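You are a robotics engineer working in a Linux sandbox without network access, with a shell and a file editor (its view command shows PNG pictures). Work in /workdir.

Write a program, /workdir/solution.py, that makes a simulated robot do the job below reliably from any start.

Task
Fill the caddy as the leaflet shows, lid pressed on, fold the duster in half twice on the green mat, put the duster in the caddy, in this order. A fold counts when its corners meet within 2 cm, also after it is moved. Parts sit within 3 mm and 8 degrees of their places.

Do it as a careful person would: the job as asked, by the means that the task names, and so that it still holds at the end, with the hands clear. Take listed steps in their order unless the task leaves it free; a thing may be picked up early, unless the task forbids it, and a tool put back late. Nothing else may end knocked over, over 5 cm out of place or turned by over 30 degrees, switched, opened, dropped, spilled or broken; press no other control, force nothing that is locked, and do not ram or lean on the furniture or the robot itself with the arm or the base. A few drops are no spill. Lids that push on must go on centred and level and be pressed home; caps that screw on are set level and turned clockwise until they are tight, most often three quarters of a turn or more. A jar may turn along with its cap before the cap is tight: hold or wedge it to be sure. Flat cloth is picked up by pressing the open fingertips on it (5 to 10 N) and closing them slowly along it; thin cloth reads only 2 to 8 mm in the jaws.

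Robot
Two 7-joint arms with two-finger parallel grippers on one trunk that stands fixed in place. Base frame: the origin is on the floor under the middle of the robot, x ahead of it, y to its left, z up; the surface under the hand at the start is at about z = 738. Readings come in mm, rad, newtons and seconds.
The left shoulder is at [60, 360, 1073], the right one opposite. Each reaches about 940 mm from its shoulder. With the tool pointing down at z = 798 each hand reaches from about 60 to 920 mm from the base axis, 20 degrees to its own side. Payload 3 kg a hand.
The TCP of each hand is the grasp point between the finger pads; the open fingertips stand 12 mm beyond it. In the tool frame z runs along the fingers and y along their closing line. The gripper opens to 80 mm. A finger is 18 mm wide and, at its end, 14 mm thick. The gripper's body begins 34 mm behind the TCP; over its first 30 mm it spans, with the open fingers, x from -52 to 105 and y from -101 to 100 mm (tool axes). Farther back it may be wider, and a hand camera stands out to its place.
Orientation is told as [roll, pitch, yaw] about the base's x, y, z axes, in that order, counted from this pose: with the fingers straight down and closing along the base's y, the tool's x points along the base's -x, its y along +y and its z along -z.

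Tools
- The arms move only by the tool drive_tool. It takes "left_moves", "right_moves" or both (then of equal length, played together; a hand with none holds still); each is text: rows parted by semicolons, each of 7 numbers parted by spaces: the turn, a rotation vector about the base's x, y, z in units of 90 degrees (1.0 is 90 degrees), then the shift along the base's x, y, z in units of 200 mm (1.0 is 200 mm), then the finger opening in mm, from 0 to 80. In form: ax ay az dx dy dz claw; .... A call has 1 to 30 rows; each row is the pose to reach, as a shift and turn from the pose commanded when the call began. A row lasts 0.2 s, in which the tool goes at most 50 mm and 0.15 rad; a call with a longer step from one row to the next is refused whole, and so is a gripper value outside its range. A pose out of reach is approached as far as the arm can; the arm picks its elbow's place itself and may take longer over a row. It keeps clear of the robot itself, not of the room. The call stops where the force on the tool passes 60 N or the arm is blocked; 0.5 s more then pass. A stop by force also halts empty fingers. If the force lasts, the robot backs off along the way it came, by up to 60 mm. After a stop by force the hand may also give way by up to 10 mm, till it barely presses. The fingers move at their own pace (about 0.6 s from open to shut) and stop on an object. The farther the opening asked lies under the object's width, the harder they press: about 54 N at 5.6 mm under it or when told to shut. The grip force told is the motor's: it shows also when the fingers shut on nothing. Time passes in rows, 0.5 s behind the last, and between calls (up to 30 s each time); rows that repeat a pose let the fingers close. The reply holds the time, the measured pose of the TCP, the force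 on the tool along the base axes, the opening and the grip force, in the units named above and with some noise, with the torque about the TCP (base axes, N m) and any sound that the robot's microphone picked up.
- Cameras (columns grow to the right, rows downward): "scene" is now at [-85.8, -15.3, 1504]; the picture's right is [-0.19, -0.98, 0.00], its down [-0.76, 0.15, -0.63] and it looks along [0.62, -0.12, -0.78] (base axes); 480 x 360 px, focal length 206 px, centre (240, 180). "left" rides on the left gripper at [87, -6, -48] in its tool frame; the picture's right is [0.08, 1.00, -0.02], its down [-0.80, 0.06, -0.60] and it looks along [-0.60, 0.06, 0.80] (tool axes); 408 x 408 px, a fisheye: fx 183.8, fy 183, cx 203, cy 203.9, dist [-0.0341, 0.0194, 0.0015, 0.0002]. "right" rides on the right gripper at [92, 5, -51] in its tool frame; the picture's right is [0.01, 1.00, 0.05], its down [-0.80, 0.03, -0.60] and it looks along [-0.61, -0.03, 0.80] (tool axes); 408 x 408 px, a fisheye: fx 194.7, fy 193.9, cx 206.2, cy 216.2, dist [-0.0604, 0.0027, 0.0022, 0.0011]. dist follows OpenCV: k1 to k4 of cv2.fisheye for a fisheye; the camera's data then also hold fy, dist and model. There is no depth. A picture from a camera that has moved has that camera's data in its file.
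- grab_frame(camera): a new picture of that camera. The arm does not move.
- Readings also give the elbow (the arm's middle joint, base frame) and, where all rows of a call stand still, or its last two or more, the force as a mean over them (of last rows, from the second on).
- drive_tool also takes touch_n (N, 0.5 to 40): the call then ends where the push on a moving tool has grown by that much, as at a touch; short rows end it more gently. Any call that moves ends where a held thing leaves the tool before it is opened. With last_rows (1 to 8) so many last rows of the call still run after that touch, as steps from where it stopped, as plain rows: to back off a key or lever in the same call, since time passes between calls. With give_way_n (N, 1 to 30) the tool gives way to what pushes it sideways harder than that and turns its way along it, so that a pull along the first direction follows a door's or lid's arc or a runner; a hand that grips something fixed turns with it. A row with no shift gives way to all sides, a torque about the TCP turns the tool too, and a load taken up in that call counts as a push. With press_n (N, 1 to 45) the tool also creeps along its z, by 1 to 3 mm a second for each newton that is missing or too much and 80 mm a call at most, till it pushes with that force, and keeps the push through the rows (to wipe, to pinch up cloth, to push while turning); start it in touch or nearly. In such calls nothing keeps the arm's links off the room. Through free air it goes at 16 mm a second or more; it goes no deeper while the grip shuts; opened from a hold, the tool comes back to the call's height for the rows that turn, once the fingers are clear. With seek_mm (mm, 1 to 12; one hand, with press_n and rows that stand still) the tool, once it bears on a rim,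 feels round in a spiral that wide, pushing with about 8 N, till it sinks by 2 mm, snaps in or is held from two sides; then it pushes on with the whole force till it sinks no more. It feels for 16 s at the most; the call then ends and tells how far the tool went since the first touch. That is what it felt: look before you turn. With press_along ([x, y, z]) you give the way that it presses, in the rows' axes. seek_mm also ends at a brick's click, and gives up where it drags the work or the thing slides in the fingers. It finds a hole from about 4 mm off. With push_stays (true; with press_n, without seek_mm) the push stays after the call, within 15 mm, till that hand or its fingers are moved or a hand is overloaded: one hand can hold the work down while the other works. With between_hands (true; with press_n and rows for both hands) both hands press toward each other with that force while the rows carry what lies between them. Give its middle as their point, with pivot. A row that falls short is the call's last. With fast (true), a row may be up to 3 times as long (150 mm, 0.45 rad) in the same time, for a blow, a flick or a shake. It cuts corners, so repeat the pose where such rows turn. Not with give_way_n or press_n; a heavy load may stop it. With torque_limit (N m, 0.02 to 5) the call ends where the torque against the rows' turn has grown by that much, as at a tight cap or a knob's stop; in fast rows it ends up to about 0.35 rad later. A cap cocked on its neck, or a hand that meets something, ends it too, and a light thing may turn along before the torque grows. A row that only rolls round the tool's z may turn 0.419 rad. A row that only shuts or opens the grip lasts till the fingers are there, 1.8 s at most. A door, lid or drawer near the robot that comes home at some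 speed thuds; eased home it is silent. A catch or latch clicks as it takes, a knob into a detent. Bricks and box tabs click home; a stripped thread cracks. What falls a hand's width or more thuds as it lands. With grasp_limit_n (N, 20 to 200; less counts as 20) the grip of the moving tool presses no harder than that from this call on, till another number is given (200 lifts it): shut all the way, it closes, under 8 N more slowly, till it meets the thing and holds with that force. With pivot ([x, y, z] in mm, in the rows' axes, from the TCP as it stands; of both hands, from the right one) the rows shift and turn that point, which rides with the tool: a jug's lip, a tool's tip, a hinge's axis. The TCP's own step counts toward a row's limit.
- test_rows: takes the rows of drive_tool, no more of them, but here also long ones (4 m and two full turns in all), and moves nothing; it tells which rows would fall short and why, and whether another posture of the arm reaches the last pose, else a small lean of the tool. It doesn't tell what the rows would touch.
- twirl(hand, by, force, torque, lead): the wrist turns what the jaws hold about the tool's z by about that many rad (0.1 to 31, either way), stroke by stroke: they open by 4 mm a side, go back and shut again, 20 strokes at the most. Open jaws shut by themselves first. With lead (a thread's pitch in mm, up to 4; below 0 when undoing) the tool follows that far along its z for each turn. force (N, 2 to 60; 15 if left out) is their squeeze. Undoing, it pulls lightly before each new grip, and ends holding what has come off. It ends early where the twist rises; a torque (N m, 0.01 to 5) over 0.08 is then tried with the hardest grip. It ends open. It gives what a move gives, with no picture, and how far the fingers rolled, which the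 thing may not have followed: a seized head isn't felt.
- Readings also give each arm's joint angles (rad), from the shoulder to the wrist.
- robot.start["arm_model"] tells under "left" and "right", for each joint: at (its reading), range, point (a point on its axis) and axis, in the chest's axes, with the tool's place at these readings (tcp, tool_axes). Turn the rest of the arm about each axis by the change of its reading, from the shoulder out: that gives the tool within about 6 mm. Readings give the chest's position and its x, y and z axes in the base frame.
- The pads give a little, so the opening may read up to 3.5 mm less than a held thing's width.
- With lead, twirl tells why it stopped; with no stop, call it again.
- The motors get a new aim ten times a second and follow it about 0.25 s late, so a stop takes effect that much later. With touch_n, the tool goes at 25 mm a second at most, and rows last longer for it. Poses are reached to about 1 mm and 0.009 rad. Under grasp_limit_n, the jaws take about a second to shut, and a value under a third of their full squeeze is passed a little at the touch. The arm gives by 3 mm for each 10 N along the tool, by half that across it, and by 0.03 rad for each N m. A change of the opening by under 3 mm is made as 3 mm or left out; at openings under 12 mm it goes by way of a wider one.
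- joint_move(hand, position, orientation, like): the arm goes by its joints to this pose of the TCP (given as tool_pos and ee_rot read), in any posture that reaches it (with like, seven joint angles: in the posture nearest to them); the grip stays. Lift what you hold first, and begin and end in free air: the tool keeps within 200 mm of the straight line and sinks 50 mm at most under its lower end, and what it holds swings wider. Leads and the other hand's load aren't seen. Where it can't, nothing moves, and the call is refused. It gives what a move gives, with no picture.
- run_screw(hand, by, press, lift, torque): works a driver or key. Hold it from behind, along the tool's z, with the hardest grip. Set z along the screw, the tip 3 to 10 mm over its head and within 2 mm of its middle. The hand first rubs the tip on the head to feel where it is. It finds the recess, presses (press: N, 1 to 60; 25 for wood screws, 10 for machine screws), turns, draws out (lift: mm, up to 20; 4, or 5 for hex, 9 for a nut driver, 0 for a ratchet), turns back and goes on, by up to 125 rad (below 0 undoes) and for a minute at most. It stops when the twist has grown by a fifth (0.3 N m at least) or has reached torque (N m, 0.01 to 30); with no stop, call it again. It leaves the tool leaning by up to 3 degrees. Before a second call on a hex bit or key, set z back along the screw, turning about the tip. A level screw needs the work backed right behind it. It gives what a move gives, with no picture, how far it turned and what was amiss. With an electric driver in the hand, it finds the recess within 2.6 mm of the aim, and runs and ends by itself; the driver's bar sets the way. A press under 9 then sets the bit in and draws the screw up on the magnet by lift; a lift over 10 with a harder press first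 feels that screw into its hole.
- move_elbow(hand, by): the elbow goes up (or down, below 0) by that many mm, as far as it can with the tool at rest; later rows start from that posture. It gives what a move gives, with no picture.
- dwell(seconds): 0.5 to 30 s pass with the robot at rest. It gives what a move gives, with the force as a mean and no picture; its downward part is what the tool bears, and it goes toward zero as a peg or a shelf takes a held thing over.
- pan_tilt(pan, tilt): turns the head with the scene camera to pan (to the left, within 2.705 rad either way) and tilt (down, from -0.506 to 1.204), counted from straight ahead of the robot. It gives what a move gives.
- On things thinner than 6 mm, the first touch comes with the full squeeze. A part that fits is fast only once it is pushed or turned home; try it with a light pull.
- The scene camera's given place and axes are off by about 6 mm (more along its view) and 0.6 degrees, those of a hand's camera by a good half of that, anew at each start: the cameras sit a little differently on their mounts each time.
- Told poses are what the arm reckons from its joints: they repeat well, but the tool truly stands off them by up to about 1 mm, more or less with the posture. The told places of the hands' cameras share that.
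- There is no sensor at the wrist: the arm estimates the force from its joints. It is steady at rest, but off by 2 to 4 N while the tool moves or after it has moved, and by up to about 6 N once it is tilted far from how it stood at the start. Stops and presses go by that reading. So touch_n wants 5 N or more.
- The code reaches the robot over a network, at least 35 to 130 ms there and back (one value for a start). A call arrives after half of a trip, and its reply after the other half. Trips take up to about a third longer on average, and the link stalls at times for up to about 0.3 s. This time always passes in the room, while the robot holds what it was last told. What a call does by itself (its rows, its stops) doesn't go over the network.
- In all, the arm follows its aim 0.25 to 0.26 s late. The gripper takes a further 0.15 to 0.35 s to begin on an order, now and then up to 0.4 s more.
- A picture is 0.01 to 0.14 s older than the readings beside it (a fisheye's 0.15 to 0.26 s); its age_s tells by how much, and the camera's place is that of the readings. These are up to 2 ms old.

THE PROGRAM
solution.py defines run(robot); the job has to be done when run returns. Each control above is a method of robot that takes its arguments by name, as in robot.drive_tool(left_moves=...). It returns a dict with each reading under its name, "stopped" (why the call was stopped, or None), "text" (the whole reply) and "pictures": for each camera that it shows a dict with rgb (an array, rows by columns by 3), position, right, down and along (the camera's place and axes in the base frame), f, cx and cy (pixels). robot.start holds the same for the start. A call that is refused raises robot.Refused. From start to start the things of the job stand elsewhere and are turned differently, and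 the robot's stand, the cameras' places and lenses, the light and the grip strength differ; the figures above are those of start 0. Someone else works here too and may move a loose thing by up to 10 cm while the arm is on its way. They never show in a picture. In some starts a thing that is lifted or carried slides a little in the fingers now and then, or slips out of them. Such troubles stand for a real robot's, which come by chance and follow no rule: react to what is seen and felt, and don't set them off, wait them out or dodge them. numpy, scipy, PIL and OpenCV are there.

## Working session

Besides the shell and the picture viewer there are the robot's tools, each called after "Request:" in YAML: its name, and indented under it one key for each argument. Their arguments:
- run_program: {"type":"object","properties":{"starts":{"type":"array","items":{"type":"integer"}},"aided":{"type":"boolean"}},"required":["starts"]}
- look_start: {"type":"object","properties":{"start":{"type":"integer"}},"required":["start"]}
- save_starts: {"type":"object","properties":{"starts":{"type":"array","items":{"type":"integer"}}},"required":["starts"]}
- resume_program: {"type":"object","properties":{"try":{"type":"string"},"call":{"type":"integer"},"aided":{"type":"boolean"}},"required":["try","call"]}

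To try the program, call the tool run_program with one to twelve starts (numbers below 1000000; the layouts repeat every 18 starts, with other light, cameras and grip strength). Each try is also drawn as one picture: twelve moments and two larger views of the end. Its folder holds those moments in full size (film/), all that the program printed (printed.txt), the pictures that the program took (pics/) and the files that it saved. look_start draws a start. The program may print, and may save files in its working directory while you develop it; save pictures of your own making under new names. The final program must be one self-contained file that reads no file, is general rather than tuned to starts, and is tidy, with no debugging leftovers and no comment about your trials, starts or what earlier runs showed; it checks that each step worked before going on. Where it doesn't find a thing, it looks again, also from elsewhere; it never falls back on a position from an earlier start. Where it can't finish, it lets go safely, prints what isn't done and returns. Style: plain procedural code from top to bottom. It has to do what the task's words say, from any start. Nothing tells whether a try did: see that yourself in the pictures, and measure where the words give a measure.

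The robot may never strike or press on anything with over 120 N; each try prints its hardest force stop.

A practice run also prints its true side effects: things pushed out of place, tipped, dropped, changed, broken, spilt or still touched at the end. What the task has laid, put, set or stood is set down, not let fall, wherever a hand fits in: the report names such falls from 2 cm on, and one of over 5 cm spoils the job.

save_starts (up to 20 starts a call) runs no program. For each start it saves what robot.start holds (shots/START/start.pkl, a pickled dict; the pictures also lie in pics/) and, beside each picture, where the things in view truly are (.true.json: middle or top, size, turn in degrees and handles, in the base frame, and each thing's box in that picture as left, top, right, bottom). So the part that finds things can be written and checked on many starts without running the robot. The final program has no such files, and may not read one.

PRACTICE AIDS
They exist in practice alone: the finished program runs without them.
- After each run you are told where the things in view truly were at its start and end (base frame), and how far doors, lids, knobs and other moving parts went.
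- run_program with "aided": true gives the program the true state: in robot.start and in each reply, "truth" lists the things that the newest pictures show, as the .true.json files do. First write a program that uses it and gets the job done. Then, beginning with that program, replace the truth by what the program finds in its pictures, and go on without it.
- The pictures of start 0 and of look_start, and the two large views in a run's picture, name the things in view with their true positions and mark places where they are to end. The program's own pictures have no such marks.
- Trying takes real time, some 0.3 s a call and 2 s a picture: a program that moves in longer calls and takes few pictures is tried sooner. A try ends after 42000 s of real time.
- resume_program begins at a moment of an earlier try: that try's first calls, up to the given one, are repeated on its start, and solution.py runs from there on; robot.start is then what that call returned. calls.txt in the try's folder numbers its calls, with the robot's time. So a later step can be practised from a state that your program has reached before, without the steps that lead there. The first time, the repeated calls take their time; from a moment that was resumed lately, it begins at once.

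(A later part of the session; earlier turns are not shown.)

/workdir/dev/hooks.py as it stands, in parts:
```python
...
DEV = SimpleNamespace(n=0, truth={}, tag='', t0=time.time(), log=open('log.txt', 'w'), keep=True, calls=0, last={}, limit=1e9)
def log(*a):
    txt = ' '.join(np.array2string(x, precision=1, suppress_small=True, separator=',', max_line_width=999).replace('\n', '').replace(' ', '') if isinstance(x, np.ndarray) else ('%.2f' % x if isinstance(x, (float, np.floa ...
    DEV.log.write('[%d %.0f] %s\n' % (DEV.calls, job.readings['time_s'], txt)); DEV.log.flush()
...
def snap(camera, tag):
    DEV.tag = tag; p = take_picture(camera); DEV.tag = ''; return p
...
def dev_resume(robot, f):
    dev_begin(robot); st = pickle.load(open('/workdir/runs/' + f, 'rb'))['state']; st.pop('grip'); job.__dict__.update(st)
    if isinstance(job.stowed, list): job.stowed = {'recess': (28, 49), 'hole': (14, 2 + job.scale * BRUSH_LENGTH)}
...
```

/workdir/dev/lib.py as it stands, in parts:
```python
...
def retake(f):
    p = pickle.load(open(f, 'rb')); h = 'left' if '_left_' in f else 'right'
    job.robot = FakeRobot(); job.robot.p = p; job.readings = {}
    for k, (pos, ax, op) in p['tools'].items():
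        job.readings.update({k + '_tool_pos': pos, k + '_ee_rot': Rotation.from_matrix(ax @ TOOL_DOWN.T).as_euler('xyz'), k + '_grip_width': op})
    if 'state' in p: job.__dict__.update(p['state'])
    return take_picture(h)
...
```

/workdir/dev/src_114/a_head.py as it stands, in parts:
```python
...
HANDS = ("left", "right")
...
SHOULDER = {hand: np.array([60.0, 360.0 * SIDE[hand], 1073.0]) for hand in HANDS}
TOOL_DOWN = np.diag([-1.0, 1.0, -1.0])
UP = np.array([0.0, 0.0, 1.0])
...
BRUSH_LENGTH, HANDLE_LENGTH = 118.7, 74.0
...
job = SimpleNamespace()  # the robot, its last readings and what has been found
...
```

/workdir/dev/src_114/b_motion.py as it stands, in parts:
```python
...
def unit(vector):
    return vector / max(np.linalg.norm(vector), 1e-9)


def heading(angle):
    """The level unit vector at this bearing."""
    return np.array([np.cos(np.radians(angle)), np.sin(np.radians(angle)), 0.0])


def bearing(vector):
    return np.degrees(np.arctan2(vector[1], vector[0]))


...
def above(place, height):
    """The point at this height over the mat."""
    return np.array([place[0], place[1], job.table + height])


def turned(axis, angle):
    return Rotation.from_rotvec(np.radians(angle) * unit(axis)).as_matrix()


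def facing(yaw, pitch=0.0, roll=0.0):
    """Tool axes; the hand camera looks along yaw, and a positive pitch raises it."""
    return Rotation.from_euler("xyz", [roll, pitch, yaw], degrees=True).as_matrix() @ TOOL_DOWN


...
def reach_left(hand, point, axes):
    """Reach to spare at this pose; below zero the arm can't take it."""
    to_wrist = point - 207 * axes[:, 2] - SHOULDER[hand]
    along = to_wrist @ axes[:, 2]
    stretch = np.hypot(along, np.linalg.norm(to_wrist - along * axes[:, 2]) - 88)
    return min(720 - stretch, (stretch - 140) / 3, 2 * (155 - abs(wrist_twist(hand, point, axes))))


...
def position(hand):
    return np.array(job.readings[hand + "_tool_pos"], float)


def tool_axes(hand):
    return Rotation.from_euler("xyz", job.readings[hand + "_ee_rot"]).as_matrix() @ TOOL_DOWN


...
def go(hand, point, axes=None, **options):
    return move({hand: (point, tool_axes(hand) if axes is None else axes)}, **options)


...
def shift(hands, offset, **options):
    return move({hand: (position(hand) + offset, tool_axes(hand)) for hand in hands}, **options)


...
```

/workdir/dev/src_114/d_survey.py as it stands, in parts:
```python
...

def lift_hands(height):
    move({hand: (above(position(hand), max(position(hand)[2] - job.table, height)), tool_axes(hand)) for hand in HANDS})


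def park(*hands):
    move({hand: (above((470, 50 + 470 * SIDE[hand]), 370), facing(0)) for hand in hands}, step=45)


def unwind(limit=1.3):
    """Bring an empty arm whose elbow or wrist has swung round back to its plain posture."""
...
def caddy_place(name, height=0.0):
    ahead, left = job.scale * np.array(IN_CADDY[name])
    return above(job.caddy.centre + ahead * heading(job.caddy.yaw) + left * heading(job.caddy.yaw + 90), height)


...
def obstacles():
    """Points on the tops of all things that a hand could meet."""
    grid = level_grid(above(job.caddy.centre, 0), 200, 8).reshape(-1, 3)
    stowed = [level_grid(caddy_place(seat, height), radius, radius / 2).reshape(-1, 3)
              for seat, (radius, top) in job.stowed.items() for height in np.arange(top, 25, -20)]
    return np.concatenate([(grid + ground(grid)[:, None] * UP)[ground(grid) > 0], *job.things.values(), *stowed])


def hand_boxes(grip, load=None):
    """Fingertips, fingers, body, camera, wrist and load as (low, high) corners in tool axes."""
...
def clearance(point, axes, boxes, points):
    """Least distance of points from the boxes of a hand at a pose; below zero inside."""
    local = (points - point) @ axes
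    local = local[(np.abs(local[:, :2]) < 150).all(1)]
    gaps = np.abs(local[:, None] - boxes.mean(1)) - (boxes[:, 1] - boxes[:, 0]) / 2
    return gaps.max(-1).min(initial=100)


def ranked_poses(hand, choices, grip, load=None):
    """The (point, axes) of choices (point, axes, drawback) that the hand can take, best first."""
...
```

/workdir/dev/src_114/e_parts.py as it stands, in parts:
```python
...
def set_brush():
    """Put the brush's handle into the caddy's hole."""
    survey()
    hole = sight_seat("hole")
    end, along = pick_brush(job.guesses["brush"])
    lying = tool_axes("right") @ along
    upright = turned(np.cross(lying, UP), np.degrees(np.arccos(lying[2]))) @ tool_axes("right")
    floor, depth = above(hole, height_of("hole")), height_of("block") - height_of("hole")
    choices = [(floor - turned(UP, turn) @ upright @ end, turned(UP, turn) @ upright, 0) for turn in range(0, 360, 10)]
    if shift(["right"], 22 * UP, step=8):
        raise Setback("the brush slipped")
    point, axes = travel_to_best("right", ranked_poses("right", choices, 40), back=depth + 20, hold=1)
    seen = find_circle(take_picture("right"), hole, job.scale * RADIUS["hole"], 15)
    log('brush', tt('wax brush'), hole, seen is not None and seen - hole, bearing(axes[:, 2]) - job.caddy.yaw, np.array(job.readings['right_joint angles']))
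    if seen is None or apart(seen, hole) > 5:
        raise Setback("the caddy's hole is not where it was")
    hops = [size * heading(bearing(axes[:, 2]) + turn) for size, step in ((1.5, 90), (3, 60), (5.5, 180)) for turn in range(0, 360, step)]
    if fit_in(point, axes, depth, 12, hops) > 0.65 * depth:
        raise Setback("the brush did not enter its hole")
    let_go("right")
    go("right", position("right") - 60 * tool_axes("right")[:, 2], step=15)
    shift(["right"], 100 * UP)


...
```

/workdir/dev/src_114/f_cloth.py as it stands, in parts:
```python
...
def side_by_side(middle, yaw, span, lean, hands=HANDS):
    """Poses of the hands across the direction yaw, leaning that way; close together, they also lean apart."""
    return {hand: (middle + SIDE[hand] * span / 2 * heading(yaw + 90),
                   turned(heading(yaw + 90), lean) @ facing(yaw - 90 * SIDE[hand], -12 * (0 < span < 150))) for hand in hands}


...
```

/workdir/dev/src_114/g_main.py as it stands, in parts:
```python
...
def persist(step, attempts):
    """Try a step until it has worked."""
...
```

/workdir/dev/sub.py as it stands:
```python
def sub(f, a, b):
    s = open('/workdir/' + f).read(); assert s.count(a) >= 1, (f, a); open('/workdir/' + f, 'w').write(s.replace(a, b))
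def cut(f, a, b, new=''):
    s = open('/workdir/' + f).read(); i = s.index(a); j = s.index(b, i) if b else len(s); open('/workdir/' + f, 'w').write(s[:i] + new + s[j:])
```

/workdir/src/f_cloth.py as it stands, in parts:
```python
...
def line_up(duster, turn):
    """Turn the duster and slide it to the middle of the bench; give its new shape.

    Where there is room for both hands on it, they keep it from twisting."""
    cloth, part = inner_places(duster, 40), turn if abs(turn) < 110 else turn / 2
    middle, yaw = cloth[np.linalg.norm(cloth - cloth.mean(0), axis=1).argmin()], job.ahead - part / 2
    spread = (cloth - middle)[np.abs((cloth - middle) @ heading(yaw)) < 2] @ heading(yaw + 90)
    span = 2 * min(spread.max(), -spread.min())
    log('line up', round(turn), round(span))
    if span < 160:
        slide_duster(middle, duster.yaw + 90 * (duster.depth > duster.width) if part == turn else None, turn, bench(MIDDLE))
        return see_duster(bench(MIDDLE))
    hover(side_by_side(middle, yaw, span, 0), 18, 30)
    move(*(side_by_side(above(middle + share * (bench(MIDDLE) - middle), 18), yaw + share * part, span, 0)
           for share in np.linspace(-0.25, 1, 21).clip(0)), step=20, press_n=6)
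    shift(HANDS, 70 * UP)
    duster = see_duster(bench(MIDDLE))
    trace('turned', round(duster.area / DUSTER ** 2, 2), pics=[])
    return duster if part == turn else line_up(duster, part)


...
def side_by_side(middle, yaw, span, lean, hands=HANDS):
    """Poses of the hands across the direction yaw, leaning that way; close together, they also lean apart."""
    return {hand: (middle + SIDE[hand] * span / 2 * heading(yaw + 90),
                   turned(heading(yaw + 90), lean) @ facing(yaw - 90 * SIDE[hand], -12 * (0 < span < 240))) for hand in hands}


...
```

```bash
cd /workdir && grep -v "measured\|draped" runs/118_start205/log.txt | sed -n '1,32p' | cut -c1-260; sed -n '238,252p' runs/118_start205/calls.txt | tr '\n' ';'; ls runs/118_start205/film; grep "FELL\|SHORT" runs/118_start20[137]/log.txt | cut -c14-300
```

```text
[32 45] wound right [-0.1,0.2,-0.2,2.8,-1.9,-0.,-1.2]
[35 54] unwound right [0.1,-0.,-0.,2.,-0.,1.2,0.1]
[38 60] wound right [-0.,0.1,0.1,2.9,-1.6,0.1,-1.1]
[41 73] unwound right [0.1,-0.,-0.,2.,0.,1.2,0.1]
[47 87] calib 12 [-3.6,1.5,0.7] [-0.,0.1,0.1] 0.72
[67 106] wound right [0.8,-0.7,-0.8,2.4,-0.5,1.3,0.3]
[70 110] unwound right [0.1,-0.,-0.,2.,-0.,1.2,0.1]
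[73 116] tin seen False False
[89 137] touched [0.8,0.4,0.] [-2.,-2.5,-0.6]
[90 138] pressed [0.4,0.8,0.] [-1.,-2.,0.3] 50.60
[98 145] tin seen [0.4,1.3,50.7] [0.5,0.6,0.]
[139 213] SETBACK close_tin the fingers met something on their way down
[175 256] SOUND touch_down<fit_in<put_round {'heard': 'snap'}
[175 258] touched [-0.7,0.1,1.3] [0.,-1.1,-0.6]
[176 260] pressed [0.3,0.1,0.4] [-0.5,-1.1,2.6] 53.60
[185 273] lid proud 0.19 [-0.1,-0.7,4.]
[190 278] brush stands [[0.4,0.4,0.4],[0.5,0.5,0.5]]
[204 291] wound left [-1.2,-0.5,0.7,2.3,0.3,1.2,-0.6]
[207 295] unwound left [-0.,-0.,0.1,2.,0.,1.2,0.1]
[235 350] brush ([439.0, -374.0, 836.0], 0, [776.0, 897.0]) [438.3,-374.4,755.4] [0.6,0.1,0.] -4.53 [-2.,1.1,1.3,2.9,-2.6,0.7,1.5]
[238 355] touched [-0.2,0.3,-0.2] [-1.5,-3.1,-0.6]
[239 357] pressed [-0.6,0.1,-0.2] [-0.5,-3.3,-1.] 18.20
[242 361] wound right [-2.2,1.,1.3,3.,-2.7,0.6,1.4]
[245 362] STOP unwind<travel_to_best<look_at stopped (right hand): the force on the tool passed its limit at 67 N (the readings are from after the stop); t
[245 364] unwound right [-2.,0.9,1.5,2.8,-2.,0.6,1.2]
[245 364] wound right [-2.,0.9,1.5,2.8,-2.,0.6,1.2]
[248 374] unwound right [-0.1,-0.3,0.1,2.3,0.,1.1,-0.1]
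[251 377] brush stands [[0.4,0.4,0.4],[0.7,0.8,0.8]]
[252 377] FILLED 1.01
[269 399] edge [11.5,4.5,0.5]
[277 406] line up -180 42
[296 448] line up 90 75
238 355.3 s drive_tool;239 356.7 s drive_tool;240 358.1 s drive_tool;241 359.8 s drive_tool;242 360.6 s drive_tool;243 361.4 s drive_tool;244 362.3 s drive_tool;245 364.1 s joint_move;246 367.1 s drive_tool;247 368.7 s drive_tool;248 373.6 s joint_move;249 373.8 s test_rows;250 376.6 s drive_tool;251 376.7 s grab_frame;252 376.8 s grab_frame;00_0s.png
01_38s.png
02_87s.png
03_126s.png
04_177s.png
05_245s.png
06_382s.png
07_530s.png
08_692s.png
09_812s.png
10_955s.png
11_1070s.png
t201/log.txt:[252 382] FELL slide_duster<drape<open_out [-0.6,-0.4,0.2,2.3,0.1,1.2,-0.4] [0.4,1.5,0.4,0.5,-0.4,1.2,-2.3] s far as the arm can: row 28 (row 28: the arm is stretched; short by 8.0 mm and 0.0 rad) right joints allow a turn about the tool's z of: [4.363, -1.396] chest positi
t203/log.txt:[280 474] FELL line_up<open_out<fold_once [-2.7,-0.8,2.8,1.9,-2.3,-0.6,1.] [0.2,0.7,0.4,2.1,-0.5,0.3,-0.6] w 20 (row 20: joint 3, 6 at its end (1 is at the shoulder); short by 8.0 mm and 0.087 rad) right_tool_pos: [511.3, 12.1, 749.2] right_ee_rot: [-0.004, -0.209, 1.531] r
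t203/log.txt:[281 478] FELL shift<line_up<open_out [-2.8,-0.8,2.8,1.9,-2.3,-0.6,1.1] [0.1,0.7,0.5,2.1,-0.4,0.3,-0.6] row 1 (row 1: joint 3, 6 at its end (1 is at the shoulder); short by 34.0 mm and 0.0 rad) right_tool_pos: [510.2, 11.4, 780.2] right_ee_rot: [0.0, -0.208, 1.532] right_wr
t203/log.txt:[282 479] FELL lift_hands<unwind<take_turn [-2.8,-0.7,2.9,1.9,-2.4,-0.6,1.1] [0.1,0.6,0.6,2.2,-0.4,0.4,-0.7] row 1 (row 1: joint 3, 6 at its end (1 is at the shoulder); short by 19.0 mm and 0.0 rad) right_tool_pos: [510.3, 11.7, 810.2] right_ee_rot: [0.0, -0.208, 1.532] rig
t203/log.txt:[283 480] FELL park<unwind<take_turn [-2.8,-0.7,2.9,2.,-2.4,-0.6,1.2] [-0.,0.5,0.6,2.3,-0.3,0.4,-0.6] row 1 (row 1: joint 3, 6 at its end (1 is at the shoulder); short by 11.0 mm and 0.035 rad) right_tool_pos: [507.2, -19.3, 830.6] right_ee_rot: [0.018, -0.199, 1.419] rig
t203/log.txt:[297 520] SHORT in_reach<travel_to_best<see_duster right hand would fall short: row 20, 21, 22, 23 (row 20: the arm would meet the other arm; short by 14.0 mm and 0.052 rad; another posture of the arm 
t203/log.txt:[298 520] SHORT in_reach<travel_to_best<see_duster right hand would fall short: row 17, 18 (row 17: the arm would meet the other arm; short by 25.0 mm and 0.017 rad; no clear posture reaches the last p
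t203/log.txt:[420 762] FELL lift_hands<unwind<travel_to_best [-2.3,0.8,2.1,2.3,-0.7,1.4,0.2] [0.4,1.1,1.,0.4,-0.7,1.7,-1.4]  as far as the arm can: row 8 (row 8: the arm is stretched; short by 23.0 mm and 0.0 rad) left joints allow a turn about the tool's z of: [4.189, -2.094] right joi
t207/log.txt:[398 691] FELL fold_over<fold_again<persist [-0.5,1.1,0.9,1.6,-0.8,0.8,-0.8] [0.3,1.6,1.1,0.4,-1.,1.2,-1.1]  as far as the arm can: row 6 (row 6: the arm is stretched; short by 5.0 mm and 0.0 rad) left joints allow a turn about the tool's z of: [2.967, -3.316] right joints 
t207/log.txt:[400 696] FELL lift_hands<unwind<travel_to_best [-2.4,0.6,2.2,2.3,-0.5,1.3,0.] [0.3,1.3,1.1,0.4,-0.8,1.5,-1.]  as far as the arm can: row 7 (row 7: the arm is stretched; short by 24.0 mm and 0.0 rad) left joints allow a turn about the tool's z of: [4.189, -2.094] right join
```

View /workdir/runs/118_start205/film.png

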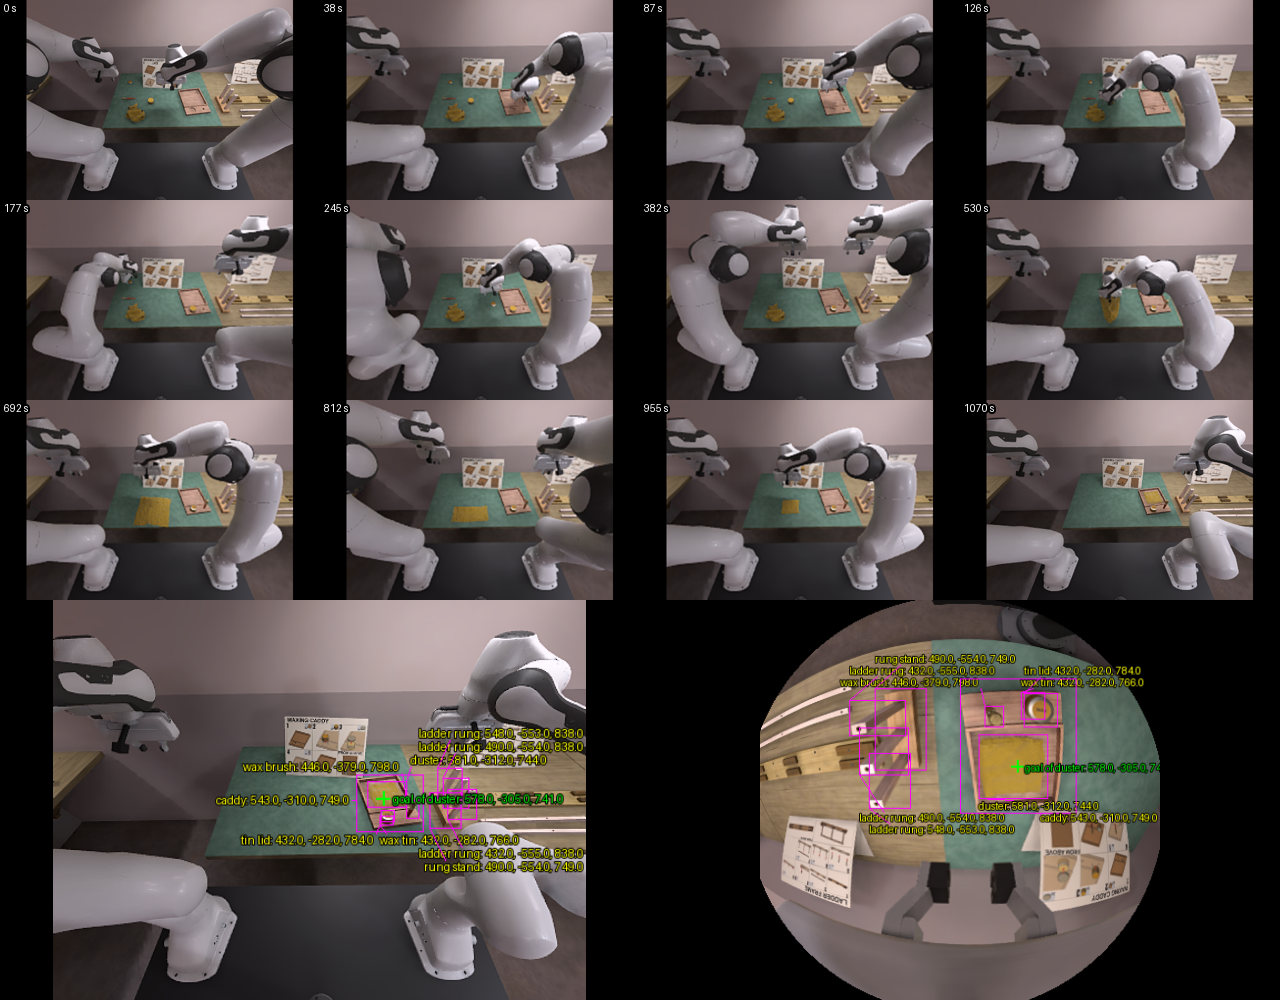

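```bash
cd /workdir && grep "line up\|FELL\|wound" runs/118_start203/log.txt | sed -n '1,22p' | cut -c1-110; grep "line up\|FELL" runs/118_start205/log.txt | cut -c1-250 | head -14; sed -n '274,284p' runs/118_start203/calls.txt | tr '\n' ';'; cat dev/kin.py | head -50
```

```text
[137 210] wound left [-2.5,0.6,2.2,2.3,-0.5,1.2,0.]
[140 217] unwound left [-0.2,-0.,0.3,2.,0.,1.2,0.1]
[241 382] line up -180 35
[259 427] line up 94 136
[277 468] line up -167 198
[280 474] FELL line_up<open_out<fold_once [-2.7,-0.8,2.8,1.9,-2.3,-0.6,1.] [0.2,0.7,0.4,2.1,-0.5,0.3,-0.6] w 2
[281 478] FELL shift<line_up<open_out [-2.8,-0.8,2.8,1.9,-2.3,-0.6,1.1] [0.1,0.7,0.5,2.1,-0.4,0.3,-0.6] row 1 
[281 479] wound left [-2.8,-0.8,2.8,1.9,-2.3,-0.6,1.1]
[282 479] FELL lift_hands<unwind<take_turn [-2.8,-0.7,2.9,1.9,-2.4,-0.6,1.1] [0.1,0.6,0.6,2.2,-0.4,0.4,-0.7] r
[283 480] FELL park<unwind<take_turn [-2.8,-0.7,2.9,2.,-2.4,-0.6,1.2] [-0.,0.5,0.6,2.3,-0.3,0.4,-0.6] row 1 (r
[284 486] unwound left [-0.1,-0.,0.3,2.,0.,1.2,0.1]
[288 492] line up -84 187
[293 508] wound left [-2.4,0.6,2.2,2.3,-0.5,1.3,0.1]
[296 520] unwound left [-0.1,-0.,0.2,2.,0.,1.2,0.1]
[322 577] wound right [-1.1,0.5,1.7,2.6,-1.1,0.7,-1.7]
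[325 590] unwound right [-0.,-0.,0.1,2.,0.,1.1,0.1]
[365 657] line up -90 88
[419 762] wound left [-2.3,0.8,2.1,2.3,-0.7,1.4,0.2]
[420 762] FELL lift_hands<unwind<travel_to_best [-2.3,0.8,2.1,2.3,-0.7,1.4,0.2] [0.4,1.1,1.,0.4,-0.7,1.7,-1.4]
[422 774] unwound left [-0.2,-0.,0.3,2.,0.,1.2,0.1]
[422 774] wound right [-2.3,0.7,2.3,2.4,-0.5,1.3,0.3]
[425 783] unwound right [0.,-0.,0.1,2.,0.,1.2,0.1]
[277 406] line up -180 42
[296 448] line up 90 75
[316 492] line up -180 67
[334 534] line up 90 124
[357 580] line up 154 182
[362 593] FELL lift_hands<unwind<take_turn [-0.5,0.2,1.1,2.3,2.9,-0.6,-3.2] [-0.3,0.5,1.,2.,-0.2,0.8,-1.5] row 4 (row 4: joint 5, 6 at its end (1 is at the shoulder); short by 10.0 mm and 0.017 rad) right_tool_pos: [522.8, 12.8, 946.0] right_ee_rot: 
[363 594] FELL park<unwind<take_turn [-0.5,0.2,1.1,2.3,2.9,-0.6,-3.2] [-0.3,0.4,1.,2.1,-0.2,0.8,-1.4] row 1 (row 1: joint 5, 6 at its end (1 is at the shoulder); short by 18.0 mm and 0.035 rad) right_tool_pos: [519.7, -8.0, 953.3] right_ee_rot: [0.01
[368 607] line up 77 236
[373 620] FELL lift_hands<unwind<take_turn [-0.9,0.2,1.4,2.3,2.9,-0.6,-3.2] [-0.5,0.6,1.2,2.,-0.4,1.,-1.4] row 5 (row 5: joint 5, 6 at its end (1 is at the shoulder); short by 31.0 mm and 0.017 rad) right_tool_pos: [539.6, -8.2, 977.6] right_ee_rot: 
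[374 622] FELL park<unwind<take_turn [-1.1,0.2,1.6,2.4,2.9,-0.6,-3.2] [-0.6,0.5,1.3,2.1,-0.3,1.,-1.3] row 2 (row 2: joint 5, 6 at its end (1 is at the shoulder); short by 19.0 mm and 0.07 rad) right_tool_pos: [533.5, -49.1, 990.7] right_ee_rot: [0.04
[486 793] FELL arrive<carry<fold_across [-0.3,-1.7,1.4,3.,1.4,1.7,-1.8] [0.2,-0.4,0.8,2.8,0.5,0.6,-0.9] row 7 (row 7: joint 2, 4 at its end (1 is at the shoulder); short by 11.0 mm and 0.0 rad) right_tool_pos: [255.4, -55.4, 914.0] right_ee_rot: [0.0
[496 819] line up -90 106
[565 955] line up 136 85
[620 1028] FELL arrive<take_by_faces<lift_by_corners [0.1,-0.4,-0.5,2.3,-0.2,1.2,-0.2] [-0.1,1.2,1.2,2.4,-2.,1.4,0.8] m can: row 18 (row 18: the arm would meet the robot's body; short by 10.0 mm and 0.0 rad) right joints allow a turn about the tool's
274 463.7 s drive_tool;275 463.8 s test_rows;276 468.1 s drive_tool;277 468.2 s grab_frame;278 472.6 s drive_tool;279 473.6 s drive_tool;280 478.2 s drive_tool;281 479.1 s drive_tool;282 479.9 s drive_tool;283 480.9 s drive_tool;284 486.5 s joint_move;import pickle,glob,numpy as np
from scipy.spatial.transform import Rotation as R
from scipy.optimize import least_squares
exec(open('/workdir/src/a_head.py').read()+open('/workdir/src/b_motion.py').read())
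M=pickle.load(open(sorted(glob.glob('/workdir/shots/*/start.pkl'))[0],'rb'))['arm_model']
def fk(hand,q):
    m=M[hand]; p=np.array(m['tcp']); A=np.array(m['tool_axes']).T; el=np.array(m['point'][3])
    for i in range(6,-1,-1):
        r=R.from_rotvec(np.array(m['axis'][i])*(q[i]-m['at'][i])).as_matrix(); o=np.array(m['point'][i])
        p=o+r@(p-o); A=r@A
        if i<3: el=o+r@(el-o)
    return p+[0,0,1073],A,el+[0,0,1073]
def ik(hand,p,A,j3=0,q0=None):
    def res(q):
        P,B,_=fk(hand,q); return np.r_[(P-p)/100,R.from_matrix(B@A.T).as_rotvec(),q[2]-j3]
    s=least_squares(res,q0 if q0 is not None else [0.6*SIDE[hand],-0.2,0,2.6,0,0.6,0]); return s.x
```

```bash
cd /workdir && cp -r src dev/src_118 && cat > tmp/e.py <<'EOF'
exec(open('dev/sub.py').read())
sub('src/f_cloth.py','(0 < span < 240)','(0 < span < 150)')
sub('src/f_cloth.py','argmin()], job.ahead - part / 2','argmin()], -part / 2')
sub('src/f_cloth.py','if span < 160:','if span < 185:')
cut('src/d_survey.py','def lift_hands','def park','''def lift_hands(height):
    """Raise the hands to at least this height; an arm that is folded up or stretched out can only rise aslant."""
    for hand, slant in product(HANDS, (0, 0.5, -0.5)):
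        rise = job.table + height - position(hand)[2]
        if rise > 20:
            go(hand, position(hand) + rise * (UP + slant * heading(bearing(position(hand) - SHOULDER[hand]))))


''')
sub('src/e_parts.py','''    choices = [(floor - turned(UP, turn) @ upright @ end, turned(UP, turn) @ upright, 0) for turn in range(0, 360, 10)]
''','''    poses = [(floor - turned(UP, turn) @ upright @ end, turned(UP, turn) @ upright) for turn in range(0, 360, 10)]
    choices = [(point, axes, -3 * min(reach_left("right", point - 40 * axes[:, 2] + 100 * UP, axes), 40)) for point, axes in poses]
''')
sub('src/e_parts.py','position("right") - 60 * tool_axes("right")[:, 2]','position("right") - 40 * tool_axes("right")[:, 2]')
EOF
python tmp/e.py; cat > dev/x_brush.py <<'EOF'
import glob
def run(robot):
    s = os.getcwd().split('start')[-1]
    try:
        dev_resume(robot, sorted(glob.glob(f'/workdir/runs/*_start{s}/snap*filled.pkl'))[-1][14:]); DEV.limit = job.readings['time_s'] + 1000; DEV.short = 1
        job.stowed.pop('hole')
        persist(stand_brush, 2); log('FILLED')
        persist(fold_once, 2)
    except Exception as e:
        log('CRASH', traceback.format_exc()[-600:])
    snap('right', 'end')
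EOF
dev/build.sh dev/x_brush.py; grep -h "\] brush (" runs/118*/log.txt runs/114*/log.txt | awk '{print $(NF-3), $(NF-1), $NF}'
```

```text
[538.1,-374.7,764.] 43.54 [-1.5,0.8,1.1,2.3,-2.6,-0.,1.4]
[446.4,-496.7,757.4] 7.00 [-2.2,1.1,1.2,2.7,-2.3,0.3,0.7]
[504.5,-438.5,758.2] 28.18 [-1.7,0.8,1.,2.4,-2.5,-0.1,1.]
[575.,-379.1,758.7] 20.81 [-1.4,0.9,1.,2.2,-2.5,-0.1,1.2]
[476.,-481.1,764.] 22.01 [-2.2,1.2,1.2,2.7,-2.3,0.4,0.8]
[810.8,-420.7,755.5] 3.44 [-0.9,1.1,0.9,1.7,-0.2,0.2,-1.]
[515.1,-506.6,757.3] -2.50 [-1.8,0.8,1.1,2.4,-2.8,0.1,1.7]
[438.3,-374.4,755.4] -4.53 [-2.,1.1,1.3,2.9,-2.6,0.7,1.5]
[446.6,-362.6,756.6] 182.14 [-0.3,0.4,0.2,2.2,-0.,1.4,-3.]
[615.7,-333.9,771.9] 18.11 [-1.2,0.8,1.,2.2,-2.5,-0.,1.4]
[488.,-446.6,772.6] 6.21 [-2.1,1.3,1.2,2.7,-2.,0.4,0.3]
[807.7,-432.,761.7] -9.76 [-1.,1.1,0.9,1.7,-0.3,0.2,-0.9]
[413.7,-471.4,757.4] 176.77 [-1.3,0.6,1.,2.2,-0.4,1.5,-2.8]
[282.2,-601.7,758.1] -142.44 [-1.9,-0.6,1.6,2.8,-0.1,0.6,2.1]
```

```bash
cd /workdir && cat > tmp/c.py <<'EOF'
exec(open('/workdir/dev/lib.py').read())
done=set()
for f in sorted(glob.glob('/workdir/runs/1*/snap*filled.pkl'))[::-1]:
    s=int(f.split('start')[1].split('/')[0])
    if s%18 in done: continue
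    done.add(s%18); retake(f); job.stowed.pop('hole')
    L=job.scale*BRUSH_LENGTH; ax=facing(110,43); along=unit(heading(110)+0.035*UP)@ax; end=(-0.7*L*heading(110)-8*UP)@ax
    job.readings['right_tool_pos']=above((520,-60),40); job.readings['right_ee_rot']=Rotation.from_matrix(ax@TOOL_DOWN.T).as_euler('xyz')
    lying=ax@along; upright=turned(np.cross(lying,UP),np.degrees(np.arccos(lying[2])))@ax
    floor=caddy_place('hole',2)
    poses=[(floor-turned(UP,t)@upright@end,turned(UP,t)@upright) for t in range(0,360,10)]
    out=[]
    for w in (0,1,3):
        ch=[(p,a,-w*min(reach_left('right',p-40*a[:,2]+100*UP,a),40)) for p,a in poses]
        p,a=ranked_poses('right',ch,40)[0]
        out.append('%4d room%3d reach%3d ret%3d |'%(bearing(a[:,2]),clearance(p,a,hand_boxes(40),obstacles()),reach_left('right',p,a),reach_left('right',p-40*a[:,2]+100*UP,a)))
    print(s,s%18,floor[:2].round(),*out)
EOF
python tmp/c.py
```

```text
213 15 [ 808. -432.]   40 room 25 reach132 ret139 |   40 room 25 reach132 ret139 |   40 room 25 reach132 ret139 |
208 10 [ 488. -447.]   19 room 29 reach 42 ret 27 |   19 room 29 reach 42 ret 27 |  160 room  6 reach 56 ret 55 |
207 9 [ 616. -334.]   29 room 25 reach 79 ret 64 |   29 room 25 reach 79 ret 64 |   29 room 25 reach 79 ret 64 |
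206 8 [ 447. -363.] -180 room 21 reach 39 ret 39 | -180 room 21 reach 39 ret 39 | -180 room 21 reach 39 ret 39 |
205 7 [ 438. -374.]    0 room 29 reach 31 ret  0 |  150 room  4 reach 94 ret 91 |  150 room  4 reach 94 ret 91 |
204 6 [ 515. -507.]   10 room 24 reach 57 ret 38 |   10 room 24 reach 57 ret 38 |   10 room 24 reach 57 ret 38 |
203 5 [ 811. -421.]   40 room 27 reach131 ret139 |   40 room 27 reach131 ret139 |   40 room 27 reach131 ret139 |
201 3 [ 476. -481.]   10 room 36 reach 41 ret 23 |   10 room 36 reach 41 ret 23 |  160 room  9 reach 47 ret 47 |
200 2 [ 575. -379.]   29 room 24 reach 69 ret 53 |   29 room 24 reach 69 ret 53 |   29 room 24 reach 69 ret 53 |
199 1 [ 504. -438.]   29 room 23 reach 52 ret 37 |   29 room 23 reach 52 ret 37 |   29 room 23 reach 52 ret 37 |
198 0 [ 446. -497.]   10 room 23 reach 37 ret 17 |   10 room 23 reach 37 ret 17 |  160 room  4 reach 41 ret 40 |
197 17 [ 538. -375.]   29 room 29 reach 57 ret 40 |   29 room 29 reach 57 ret 40 |   29 room 29 reach 57 ret 40 |
202 4 [ 282. -602.] -140 room 20 reach 33 ret 23 | -140 room 20 reach 33 ret 23 | -130 room 10 reach 43 ret 43 |
196 16 [ 414. -471.]  170 room 23 reach 25 ret 26 |  160 room 12 reach 44 ret 44 |  160 room 12 reach 44 ret 44 |
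176 14 [ 368. -520.]   10 room 23 reach 20 ret  2 |  140 room  1 reach 64 ret 62 |  140 room  1 reach 64 ret 62 |
175 13 [ 445. -492.]   10 room 31 reach 35 ret 16 |   10 room 31 reach 35 ret 16 |  150 room  3 reach 61 ret 60 |
174 12 [ 453. -381.] -180 room 19 reach 33 ret 34 | -180 room 19 reach 33 ret 34 | -180 room 19 reach 33 ret 34 |
173 11 [ 342. -441.]  160 room 11 reach 47 ret 47 |  160 room 11 reach 47 ret 47 |  160 room 11 reach 47 ret 47 |
```

```bash
cd /workdir && cp dev/src_118/e_parts.py src/ && cat > tmp/e.py <<'EOF'
exec(open('dev/sub.py').read())
sub('src/e_parts.py','''    go("right", position("right") - 60 * tool_axes("right")[:, 2], step=15)
    shift(["right"], 100 * UP)
''','''    shift(["right"], 50 * UP, step=15)
    lift_hands(240)
''')
EOF
python tmp/e.py; dev/build.sh dev/x_brush.py; sed -n '205,226p' runs/118_start205/calls.txt | tr '\n' ';'
```

```text
205 291.6 s drive_tool;206 292.4 s drive_tool;207 295.2 s joint_move;208 298.3 s test_rows;209 301.5 s drive_tool;210 301.6 s grab_frame;211 303.7 s drive_tool;212 303.8 s test_rows;213 306.9 s drive_tool;214 307.0 s grab_frame;215 307.1 s test_rows;216 311.7 s drive_tool;217 313.5 s drive_tool;218 314.9 s drive_tool;219 315.1 s test_rows;220 319.7 s drive_tool;221 321.1 s drive_tool;222 322.8 s drive_tool;223 324.2 s drive_tool;224 327.8 s drive_tool;225 328.0 s test_rows;226 332.0 s drive_tool;
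```

Request:
resume_program:
  try: "118_start205"
  call: 190
  aided: true

```text
start 205: the program ran to its end; ended at 831 s after 293 calls; force stops 0; side effects: none; picture: runs/119_start205/film.png
truly, at the start (base frame, mm): wax tin middle [528.0, 79.0, 754.0], turned 141.0 degrees; wax brush middle [574.0, 293.0, 744.0], turned 172.0 degrees; tin lid middle [811.0, 321.0, 740.0], turned 24.0 degrees; duster middle [414.0, 208.0, 752.0], its own corners [[457.0, 262.0, 736.0], [508.0, 205.0, 748.0], [330.0, 180.0, 736.0], [374.0, 290.0, 736.0]], 22% lying open; green mat top [635.0, -18.0, 735.0], turned -89.0 degrees; caddy top [571.0, -303.0, 741.0], turned -83.0 degrees; caddy middle [536.0, -307.0, 749.0], turned -83.0 degrees; waxing caddy leaflet middle [806.0, -32.0, 860.0], turned -94.0 degrees
truly, at the end (base frame, mm): wax tin middle [425.0, -277.0, 766.0], turned 134.0 degrees; wax brush middle [438.0, -374.0, 798.0], turned 13.0 degrees; tin lid middle [425.0, -277.0, 784.0], turned 91.0 degrees; duster middle [461.0, 82.0, 737.0], its own corners [[307.0, 134.0, 736.0], [310.0, 138.0, 736.0], [600.0, 163.0, 736.0], [597.0, 156.0, 736.0]], 50% lying open; green mat top [635.0, -18.0, 735.0], turned -89.0 degrees; caddy top [571.0, -303.0, 741.0], turned -83.0 degrees; waxing caddy leaflet middle [806.0, -32.0, 860.0], turned -94.0 degrees
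```

```bash
cd /workdir && python dev/summ.py 119; grep -v "measured\|draped\|turned" runs/119_start205/log.txt | cut -c1-210 | head -32
```

```text
205: FELL FELL FELL FELL FILLED@62/379s .47 .51 .72 t .91 sk27(26) sk1(1) t sk1(3) sk9(11) sk4(3) p(44 2.5 2.3) FELL ONCE@283:[5,9]
[3 279] brush stands [[0.4,0.4,0.4],[0.5,0.5,0.5]]
[17 295] wound left [-1.2,-0.5,0.7,2.3,0.3,1.2,-0.6]
[19 299] unwound left [-0.,-0.,0.1,2.,0.,1.2,0.1]
[47 354] brush ([438.0, -374.0, 837.0], 1, [776.0, 897.0]) [438.3,-374.,755.4] [1.5,-0.4,0.] -3.46 [-2.1,1.1,1.3,2.9,-2.6,0.6,1.4]
[50 360] touched [0.4,-0.1,-0.6] [-0.9,-2.5,-0.9]
[51 361] pressed [-0.4,-0.3,-0.7] [-1.5,-3.3,-2.] 18.40
[54 366] wound right [-2.5,0.6,2.1,2.9,-2.3,0.2,1.6]
[55 366] FELL lift_hands<unwind<travel_to_best [-0.1,-0.4,-0.3,2.3,-0.1,1.1,-0.3] [-2.9,0.6,2.4,2.9,-1.8,0.,1.2] arm can: row 2 (row 2: the arm would meet the robot's body; short by 22.0 mm and 0.0 rad) right j
[56 367] FELL lift_hands<unwind<travel_to_best [-0.1,-0.4,-0.3,2.3,-0.1,1.1,-0.3] [-2.9,0.6,2.4,2.9,-1.8,0.,1.2] arm can: row 1 (row 1: the arm would meet the robot's body; short by 30.0 mm and 0.0 rad) right j
[57 368] FELL lift_hands<unwind<travel_to_best [-0.1,-0.4,-0.3,2.3,-0.1,1.1,-0.3] [-2.9,0.6,2.4,2.9,-1.8,0.,1.2] arm can: row 1 (row 1: the arm would meet the robot's body; short by 31.0 mm and 0.0 rad) right j
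[58 369] FELL park<unwind<travel_to_best [-0.1,-0.4,-0.3,2.4,-0.1,1.1,-0.3] [-2.9,0.6,2.4,2.9,-1.8,0.,1.2] arm can: row 1 (row 1: the arm would meet the robot's body; short by 15.0 mm and 0.105 rad) left joints
[59 376] unwound right [-0.2,-0.,0.3,2.,0.,1.1,0.1]
[62 379] brush stands [[0.4,0.4,0.4],[0.7,0.8,0.8]]
[62 379] FILLED
[79 400] edge [10.9,4.,0.3]
[87 408] line up -180 42
[106 458] line up 90 102
[126 501] line up -180 93
[144 543] line up 80 191
[194 633] heights [8.7,8.1,3.3,10.4]
[194 633] line up 99 278
[218 680] wound left [2.3,-1.,-2.,2.1,-1.2,1.,-1.3]
[222 692] unwound left [0.1,-0.,0.,2.,-0.,1.2,0.1]
[236 714] wound right [-0.8,0.4,1.9,2.7,-0.8,0.8,-0.9]
[239 725] unwound right [-0.2,-0.,0.3,2.,0.,1.2,0.1]
[268 777] pinched 44.00 2.50 2.30 | [[304,-163,1],[49,-142,1],[70,154,1],[322,133,1]] 0.88 [256,254,296,296,394,387]
[268 777] at [[196,131,15],[176,-131,14]]
[271 781] hang 263.11 | [[105,-154,31],[101,-150,32],[89,146,30],[93,142,32]] 0.10 [6,7,296,296,300,291]
[272 781] FELL arrive<carry<fold_across [-0.3,-1.7,1.4,3.,1.4,1.7,-1.8] [0.5,-0.3,0.6,2.8,0.3,0.6,-0.8] row 7 (row 7: joint 2, 4 at its end (1 is at the shoulder); short by 11.0 mm and 0.0 rad) right_tool_pos: 
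[275 790] wound left [-1.4,-1.3,1.7,2.3,1.3,1.5,-2.1]
[279 802] unwound left [-0.,-0.,0.1,2.,0.,1.2,0.1]
[283 809] ONCE 158.32 308.64 0.94 | [[54,-153,1],[50,-150,1],[49,147,1],[55,141,1]] 0.51 [5,9,296,294,299,291]
```

```bash
cd /workdir && cat > dev/final.py <<'EOF'
import glob,re,ast
parts=[]
for f in sorted(glob.glob('/workdir/src/*.py')):
    parts.append('\n'.join(l for l in open(f).read().strip('\n').split('\n') if not re.match(r'\s*(log|trace)\(',l)))
s='\n\n\n'.join(parts)+'\n'
open('/workdir/solution.py','w').write(s)
t=ast.parse(s)
import builtins
names={n.id for n in ast.walk(t) if isinstance(n,ast.Name) and isinstance(n.ctx,ast.Load)}
defs={n.name for n in ast.walk(t) if isinstance(n,(ast.FunctionDef,ast.ClassDef))}|{n.id for n in ast.walk(t) if isinstance(n,ast.Name) and isinstance(n.ctx,ast.Store)}|{n.arg for n in ast.walk(t) if isinstance(n,ast.arg)}|{a.asname or a.name for n in ast.walk(t) if isinstance(n,(ast.Import,ast.ImportFrom)) for a in n.names}|{n.name for n in ast.walk(t) if isinstance(n,ast.ExceptHandler)}
print('undefined',names-defs-set(dir(builtins)),'unused',defs-names-{None,'_','run'})
for fn in t.body:
    if isinstance(fn,ast.FunctionDef):
        st={n.id for n in ast.walk(fn) if isinstance(n,ast.Name) and isinstance(n.ctx,ast.Store)}|{n.arg for n in ast.walk(fn) if isinstance(n,ast.arg)}
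        ld={n.id for n in ast.walk(fn) if isinstance(n,ast.Name) and isinstance(n.ctx,ast.Load)}
        if st-ld-{'_'}: print('unused in',fn.name,st-ld-{'_'})
L=s.split('\n'); print(len(L),'lines; over 120:',sum(len(l)>120 for l in L),'max',max(map(len,L)))
EOF
python dev/final.py; awk 'length>120 {print FILENAME": "FNR": "length}' src/*.py | wc -l; grep -n "#" solution.py | grep -v "# ----" | cut -c1-170
```

```text
undefined set() unused {'force', 'cKDTree'}
1544 lines; over 120: 34 max 155
37
21:TIP = 12.0  # fingertips beyond the TCP
22:CAMERA = np.array([90.0, 0.0, -50.0])  # about where a hand camera sits, in tool axes
23:CAMERA_AXIS = np.array([-0.6, 0.0, 0.8])  # and about where it looks
24:BETWEEN_HANDS = (520.0, -60.0)  # a place that both hands reach with ease
25:PINCH = 44.0  # finger opening from which cloth is pinched up
26:OVERHANG = 22.0  # how far folded cloth juts over the table's edge to be taken by its faces
27:MIDDLE = 180.0  # how far behind the table's edge the middle of the duster lies while it is worked on
28:CELL = 3.0  # mesh of the map of the work place
29:TALL = 290.0  # height assumed for bulky things that are no part of the job
31:# Usual sizes of the things; the true ones differ by a factor that is measured.
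36:IN_CADDY = {"recess": (-105.0, 43.0), "hole": (-105.0, -54.2), "tray": (35.0, 0.0)}  # ahead, to the left
40:job = SimpleNamespace()  # the robot, its last readings and what has been found
580:        poses = sorted(poses[1:], key=lambda pose: np.sum(pose[1] * axes) > 2.85)  # unlike poses first
925:    along *= -np.sign(spread.min() + spread.max())  # the handle thickens toward the bristles
1224:            with suppress(job.robot.Refused):  # a low elbow spares the wrist, which bends only so far outward
```

```bash
cd /workdir && ls runs | tail -1 && cp -r src dev/src_119 && python dev/final.py && cp solution.py tmp/before.py && awk 'length>120 && !/^ *(log|trace)\(/ {print FILENAME":"FNR":"$0}' src/*.py
```

```text
119_start205
undefined set() unused {'force', 'cKDTree'}
1544 lines; over 120: 34 max 155
src/d_survey.py:11:        move({hand: (middle + [0, spread * SIDE[hand], 0], facing(0, pitch)) for hand in HANDS}, step=45, hold=1, grip=80)
src/d_survey.py:40:                    job.readings.update(job.robot.joint_move(hand=hand, position=above((x, y * SIDE[hand]), 370).tolist(),
src/d_survey.py:84:        yellow = sum(in_view(picture, level) * yellowness(sample(picture, level, "tint")).clip(0, 0.3) for picture in pictures)
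src/d_survey.py:89:    job.guesses["brush"] = best_places(grid, likely * (ndimage.gaussian_filter(red, 1.2) - 0.5 * ndimage.gaussian_filter(red, 8)))
src/d_survey.py:216:    way = [(position(hand), tool_axes(hand))] + [row[:2] for row in rows_through([{hand: (point, axes)}], 24 if load else 38)[hand]]
src/d_survey.py:223:    return [{hand: (above(place, height), place_axes)} for (place, place_axes), height in zip(way, heights)] + [{hand: (point, axes)}]
src/e_parts.py:52:    return follow_caddy(expected, find_circle(look_at("right", expected, distance), expected, job.scale * RADIUS[name], distance / 3))
src/e_parts.py:143:    """Lay what the hand holds on the mat, tipped by pitch and turned by one of the angles (the first are liked best)."""
src/e_parts.py:147:    travel_to_best(hand, ranked_poses(hand, [(point, turned(UP, turn) @ axes, 3 * rank) for rank, turn in enumerate(turns)], 80), back=8)
src/e_parts.py:298:        put_round("tin", above(sight_seat("recess", 125), height_of("recess")), height_of("block") - height_of("recess"), 12)
src/e_parts.py:342:    handle = grid[largest_patch(ndimage.binary_opening(red > np.percentile(red, [75, 99.3]) @ [0.35, 0.65], iterations=2))]
src/e_parts.py:381:        return (end - width / 6 * UP - position(hand)) @ tool_axes(hand) * [1, 0, 1], unit(along + 0.035 * UP) @ slanted[1]
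src/e_parts.py:393:    set_down(hand, spot, [yaw - bearing(along) for yaw in yaws if ranked_poses("right", [(*slanted_grasp(spot, yaw), 0)], 80)])
src/e_parts.py:423:    hops = [size * heading(bearing(axes[:, 2]) + turn) for size, step in ((1.5, 90), (3, 60), (5.5, 180)) for turn in range(0, 360, step)]
src/f_cloth.py:17:        grid = job.edge + offsets[:, None, None] * heading(ahead) + np.arange(-150, 151, 2)[:, None] * heading(ahead + 90)
src/f_cloth.py:47:    return SimpleNamespace(grid=grid, mask=mask, cells=cells, outline=outline, area=int(mask.sum()), centre=above(centre, 0),
src/f_cloth.py:119:    axes = min((facing(yaw + flip) for flip in (0, 180)), key=lambda axes: abs(wrist_twist(hand, start, axes) + turn / 2))
src/f_cloth.py:143:        slide_duster(middle, duster.yaw + 90 * (duster.depth > duster.width) if part == turn else None, turn, bench(MIDDLE))
src/f_cloth.py:169:    stops = [{hand: (above(place + aside * SIDE[hand] * outward, height + rise), axes) for hand, (place, axes) in poses.items()}
src/f_cloth.py:196:                   turned(heading(yaw + 90), lean) @ facing(yaw - 90 * SIDE[hand], -12 * (0 < span < 150))) for hand in hands}
src/f_cloth.py:200:    """Slide the duster, which lies in the direction inward from a point of its rim, until that point juts over the table's edge."""
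src/f_cloth.py:205:    """Scoop up the cloth that juts over the table's edge, and shut the hands on it; tell whether they hold at least this much."""
src/f_cloth.py:226:        drive({hand: [(*jaws(4, 4.5, grip)[hand], grip) for grip in np.repeat((64, 48, 32, 16, 0, 0), 3)]}, grasp_limit_n=45)
src/f_cloth.py:255:        way = [above(position(hand), 400)] + [bench(ahead, 0, height) for ahead, height in ((-35, 400), (-35, 190), (40, 50), (MIDDLE + 110, 19))]
src/f_cloth.py:267:    axes = min((facing(bearing(outward) + flip) for flip in (0, 180)), key=lambda axes: abs(wrist_twist(hand, place, axes)))
src/f_cloth.py:295:    drive({hand: [(position(hand) + pull * ways[hand], tool_axes(hand), 30) for pull in pulls] for hand in HANDS}, press_n=6)
src/f_fold.py:18:    carry({hand: (above(position(hand), 100), tool_axes(hand)) for hand in HANDS}, hold_across(100, drop + 35, span), step=25, hold=2)
src/f_fold.py:21:          *(hold_across(ahead, height, span, lean=16) for ahead, height in ((-10, 25), (20, 20), (drop + 40, 20))), step=20)
src/f_fold.py:33:    travel("left", *side_by_side(above(far_left, 90) - 82 * heading(job.ahead) - width / 2 * heading(job.ahead + 90), job.ahead, span, 10)["left"], hold=1)
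src/f_fold.py:102:    for (askew, rise), turn in product(((0, 0), (12, 0), (-12, 0), (12, 10), (-12, 10), (18, 20), (-18, 20)), (135, 45, -135, -45)):
src/f_fold.py:105:                 for ahead, height in ((-105, 265), (-105, 190), (-75, 160), (50 - rise, 28 + rise), (90 - rise, 50 + rise))]
src/f_fold.py:106:        if all(clearance(*stop["right"], boxes, points) > 3 and reach_left("right", *stop["right"]) > 5 for stop in stops) and in_reach(*stops):
src/g_main.py:5:    hanging = [hand for hand in HANDS if hand not in job.load and holds_cloth(hand) and position(hand)[2] > job.table + 18]
src/g_main.py:10:        move(*({hand: (point + position(hand) - middle, tool_axes(hand)) for hand in hanging} for point in way), step=20)
```

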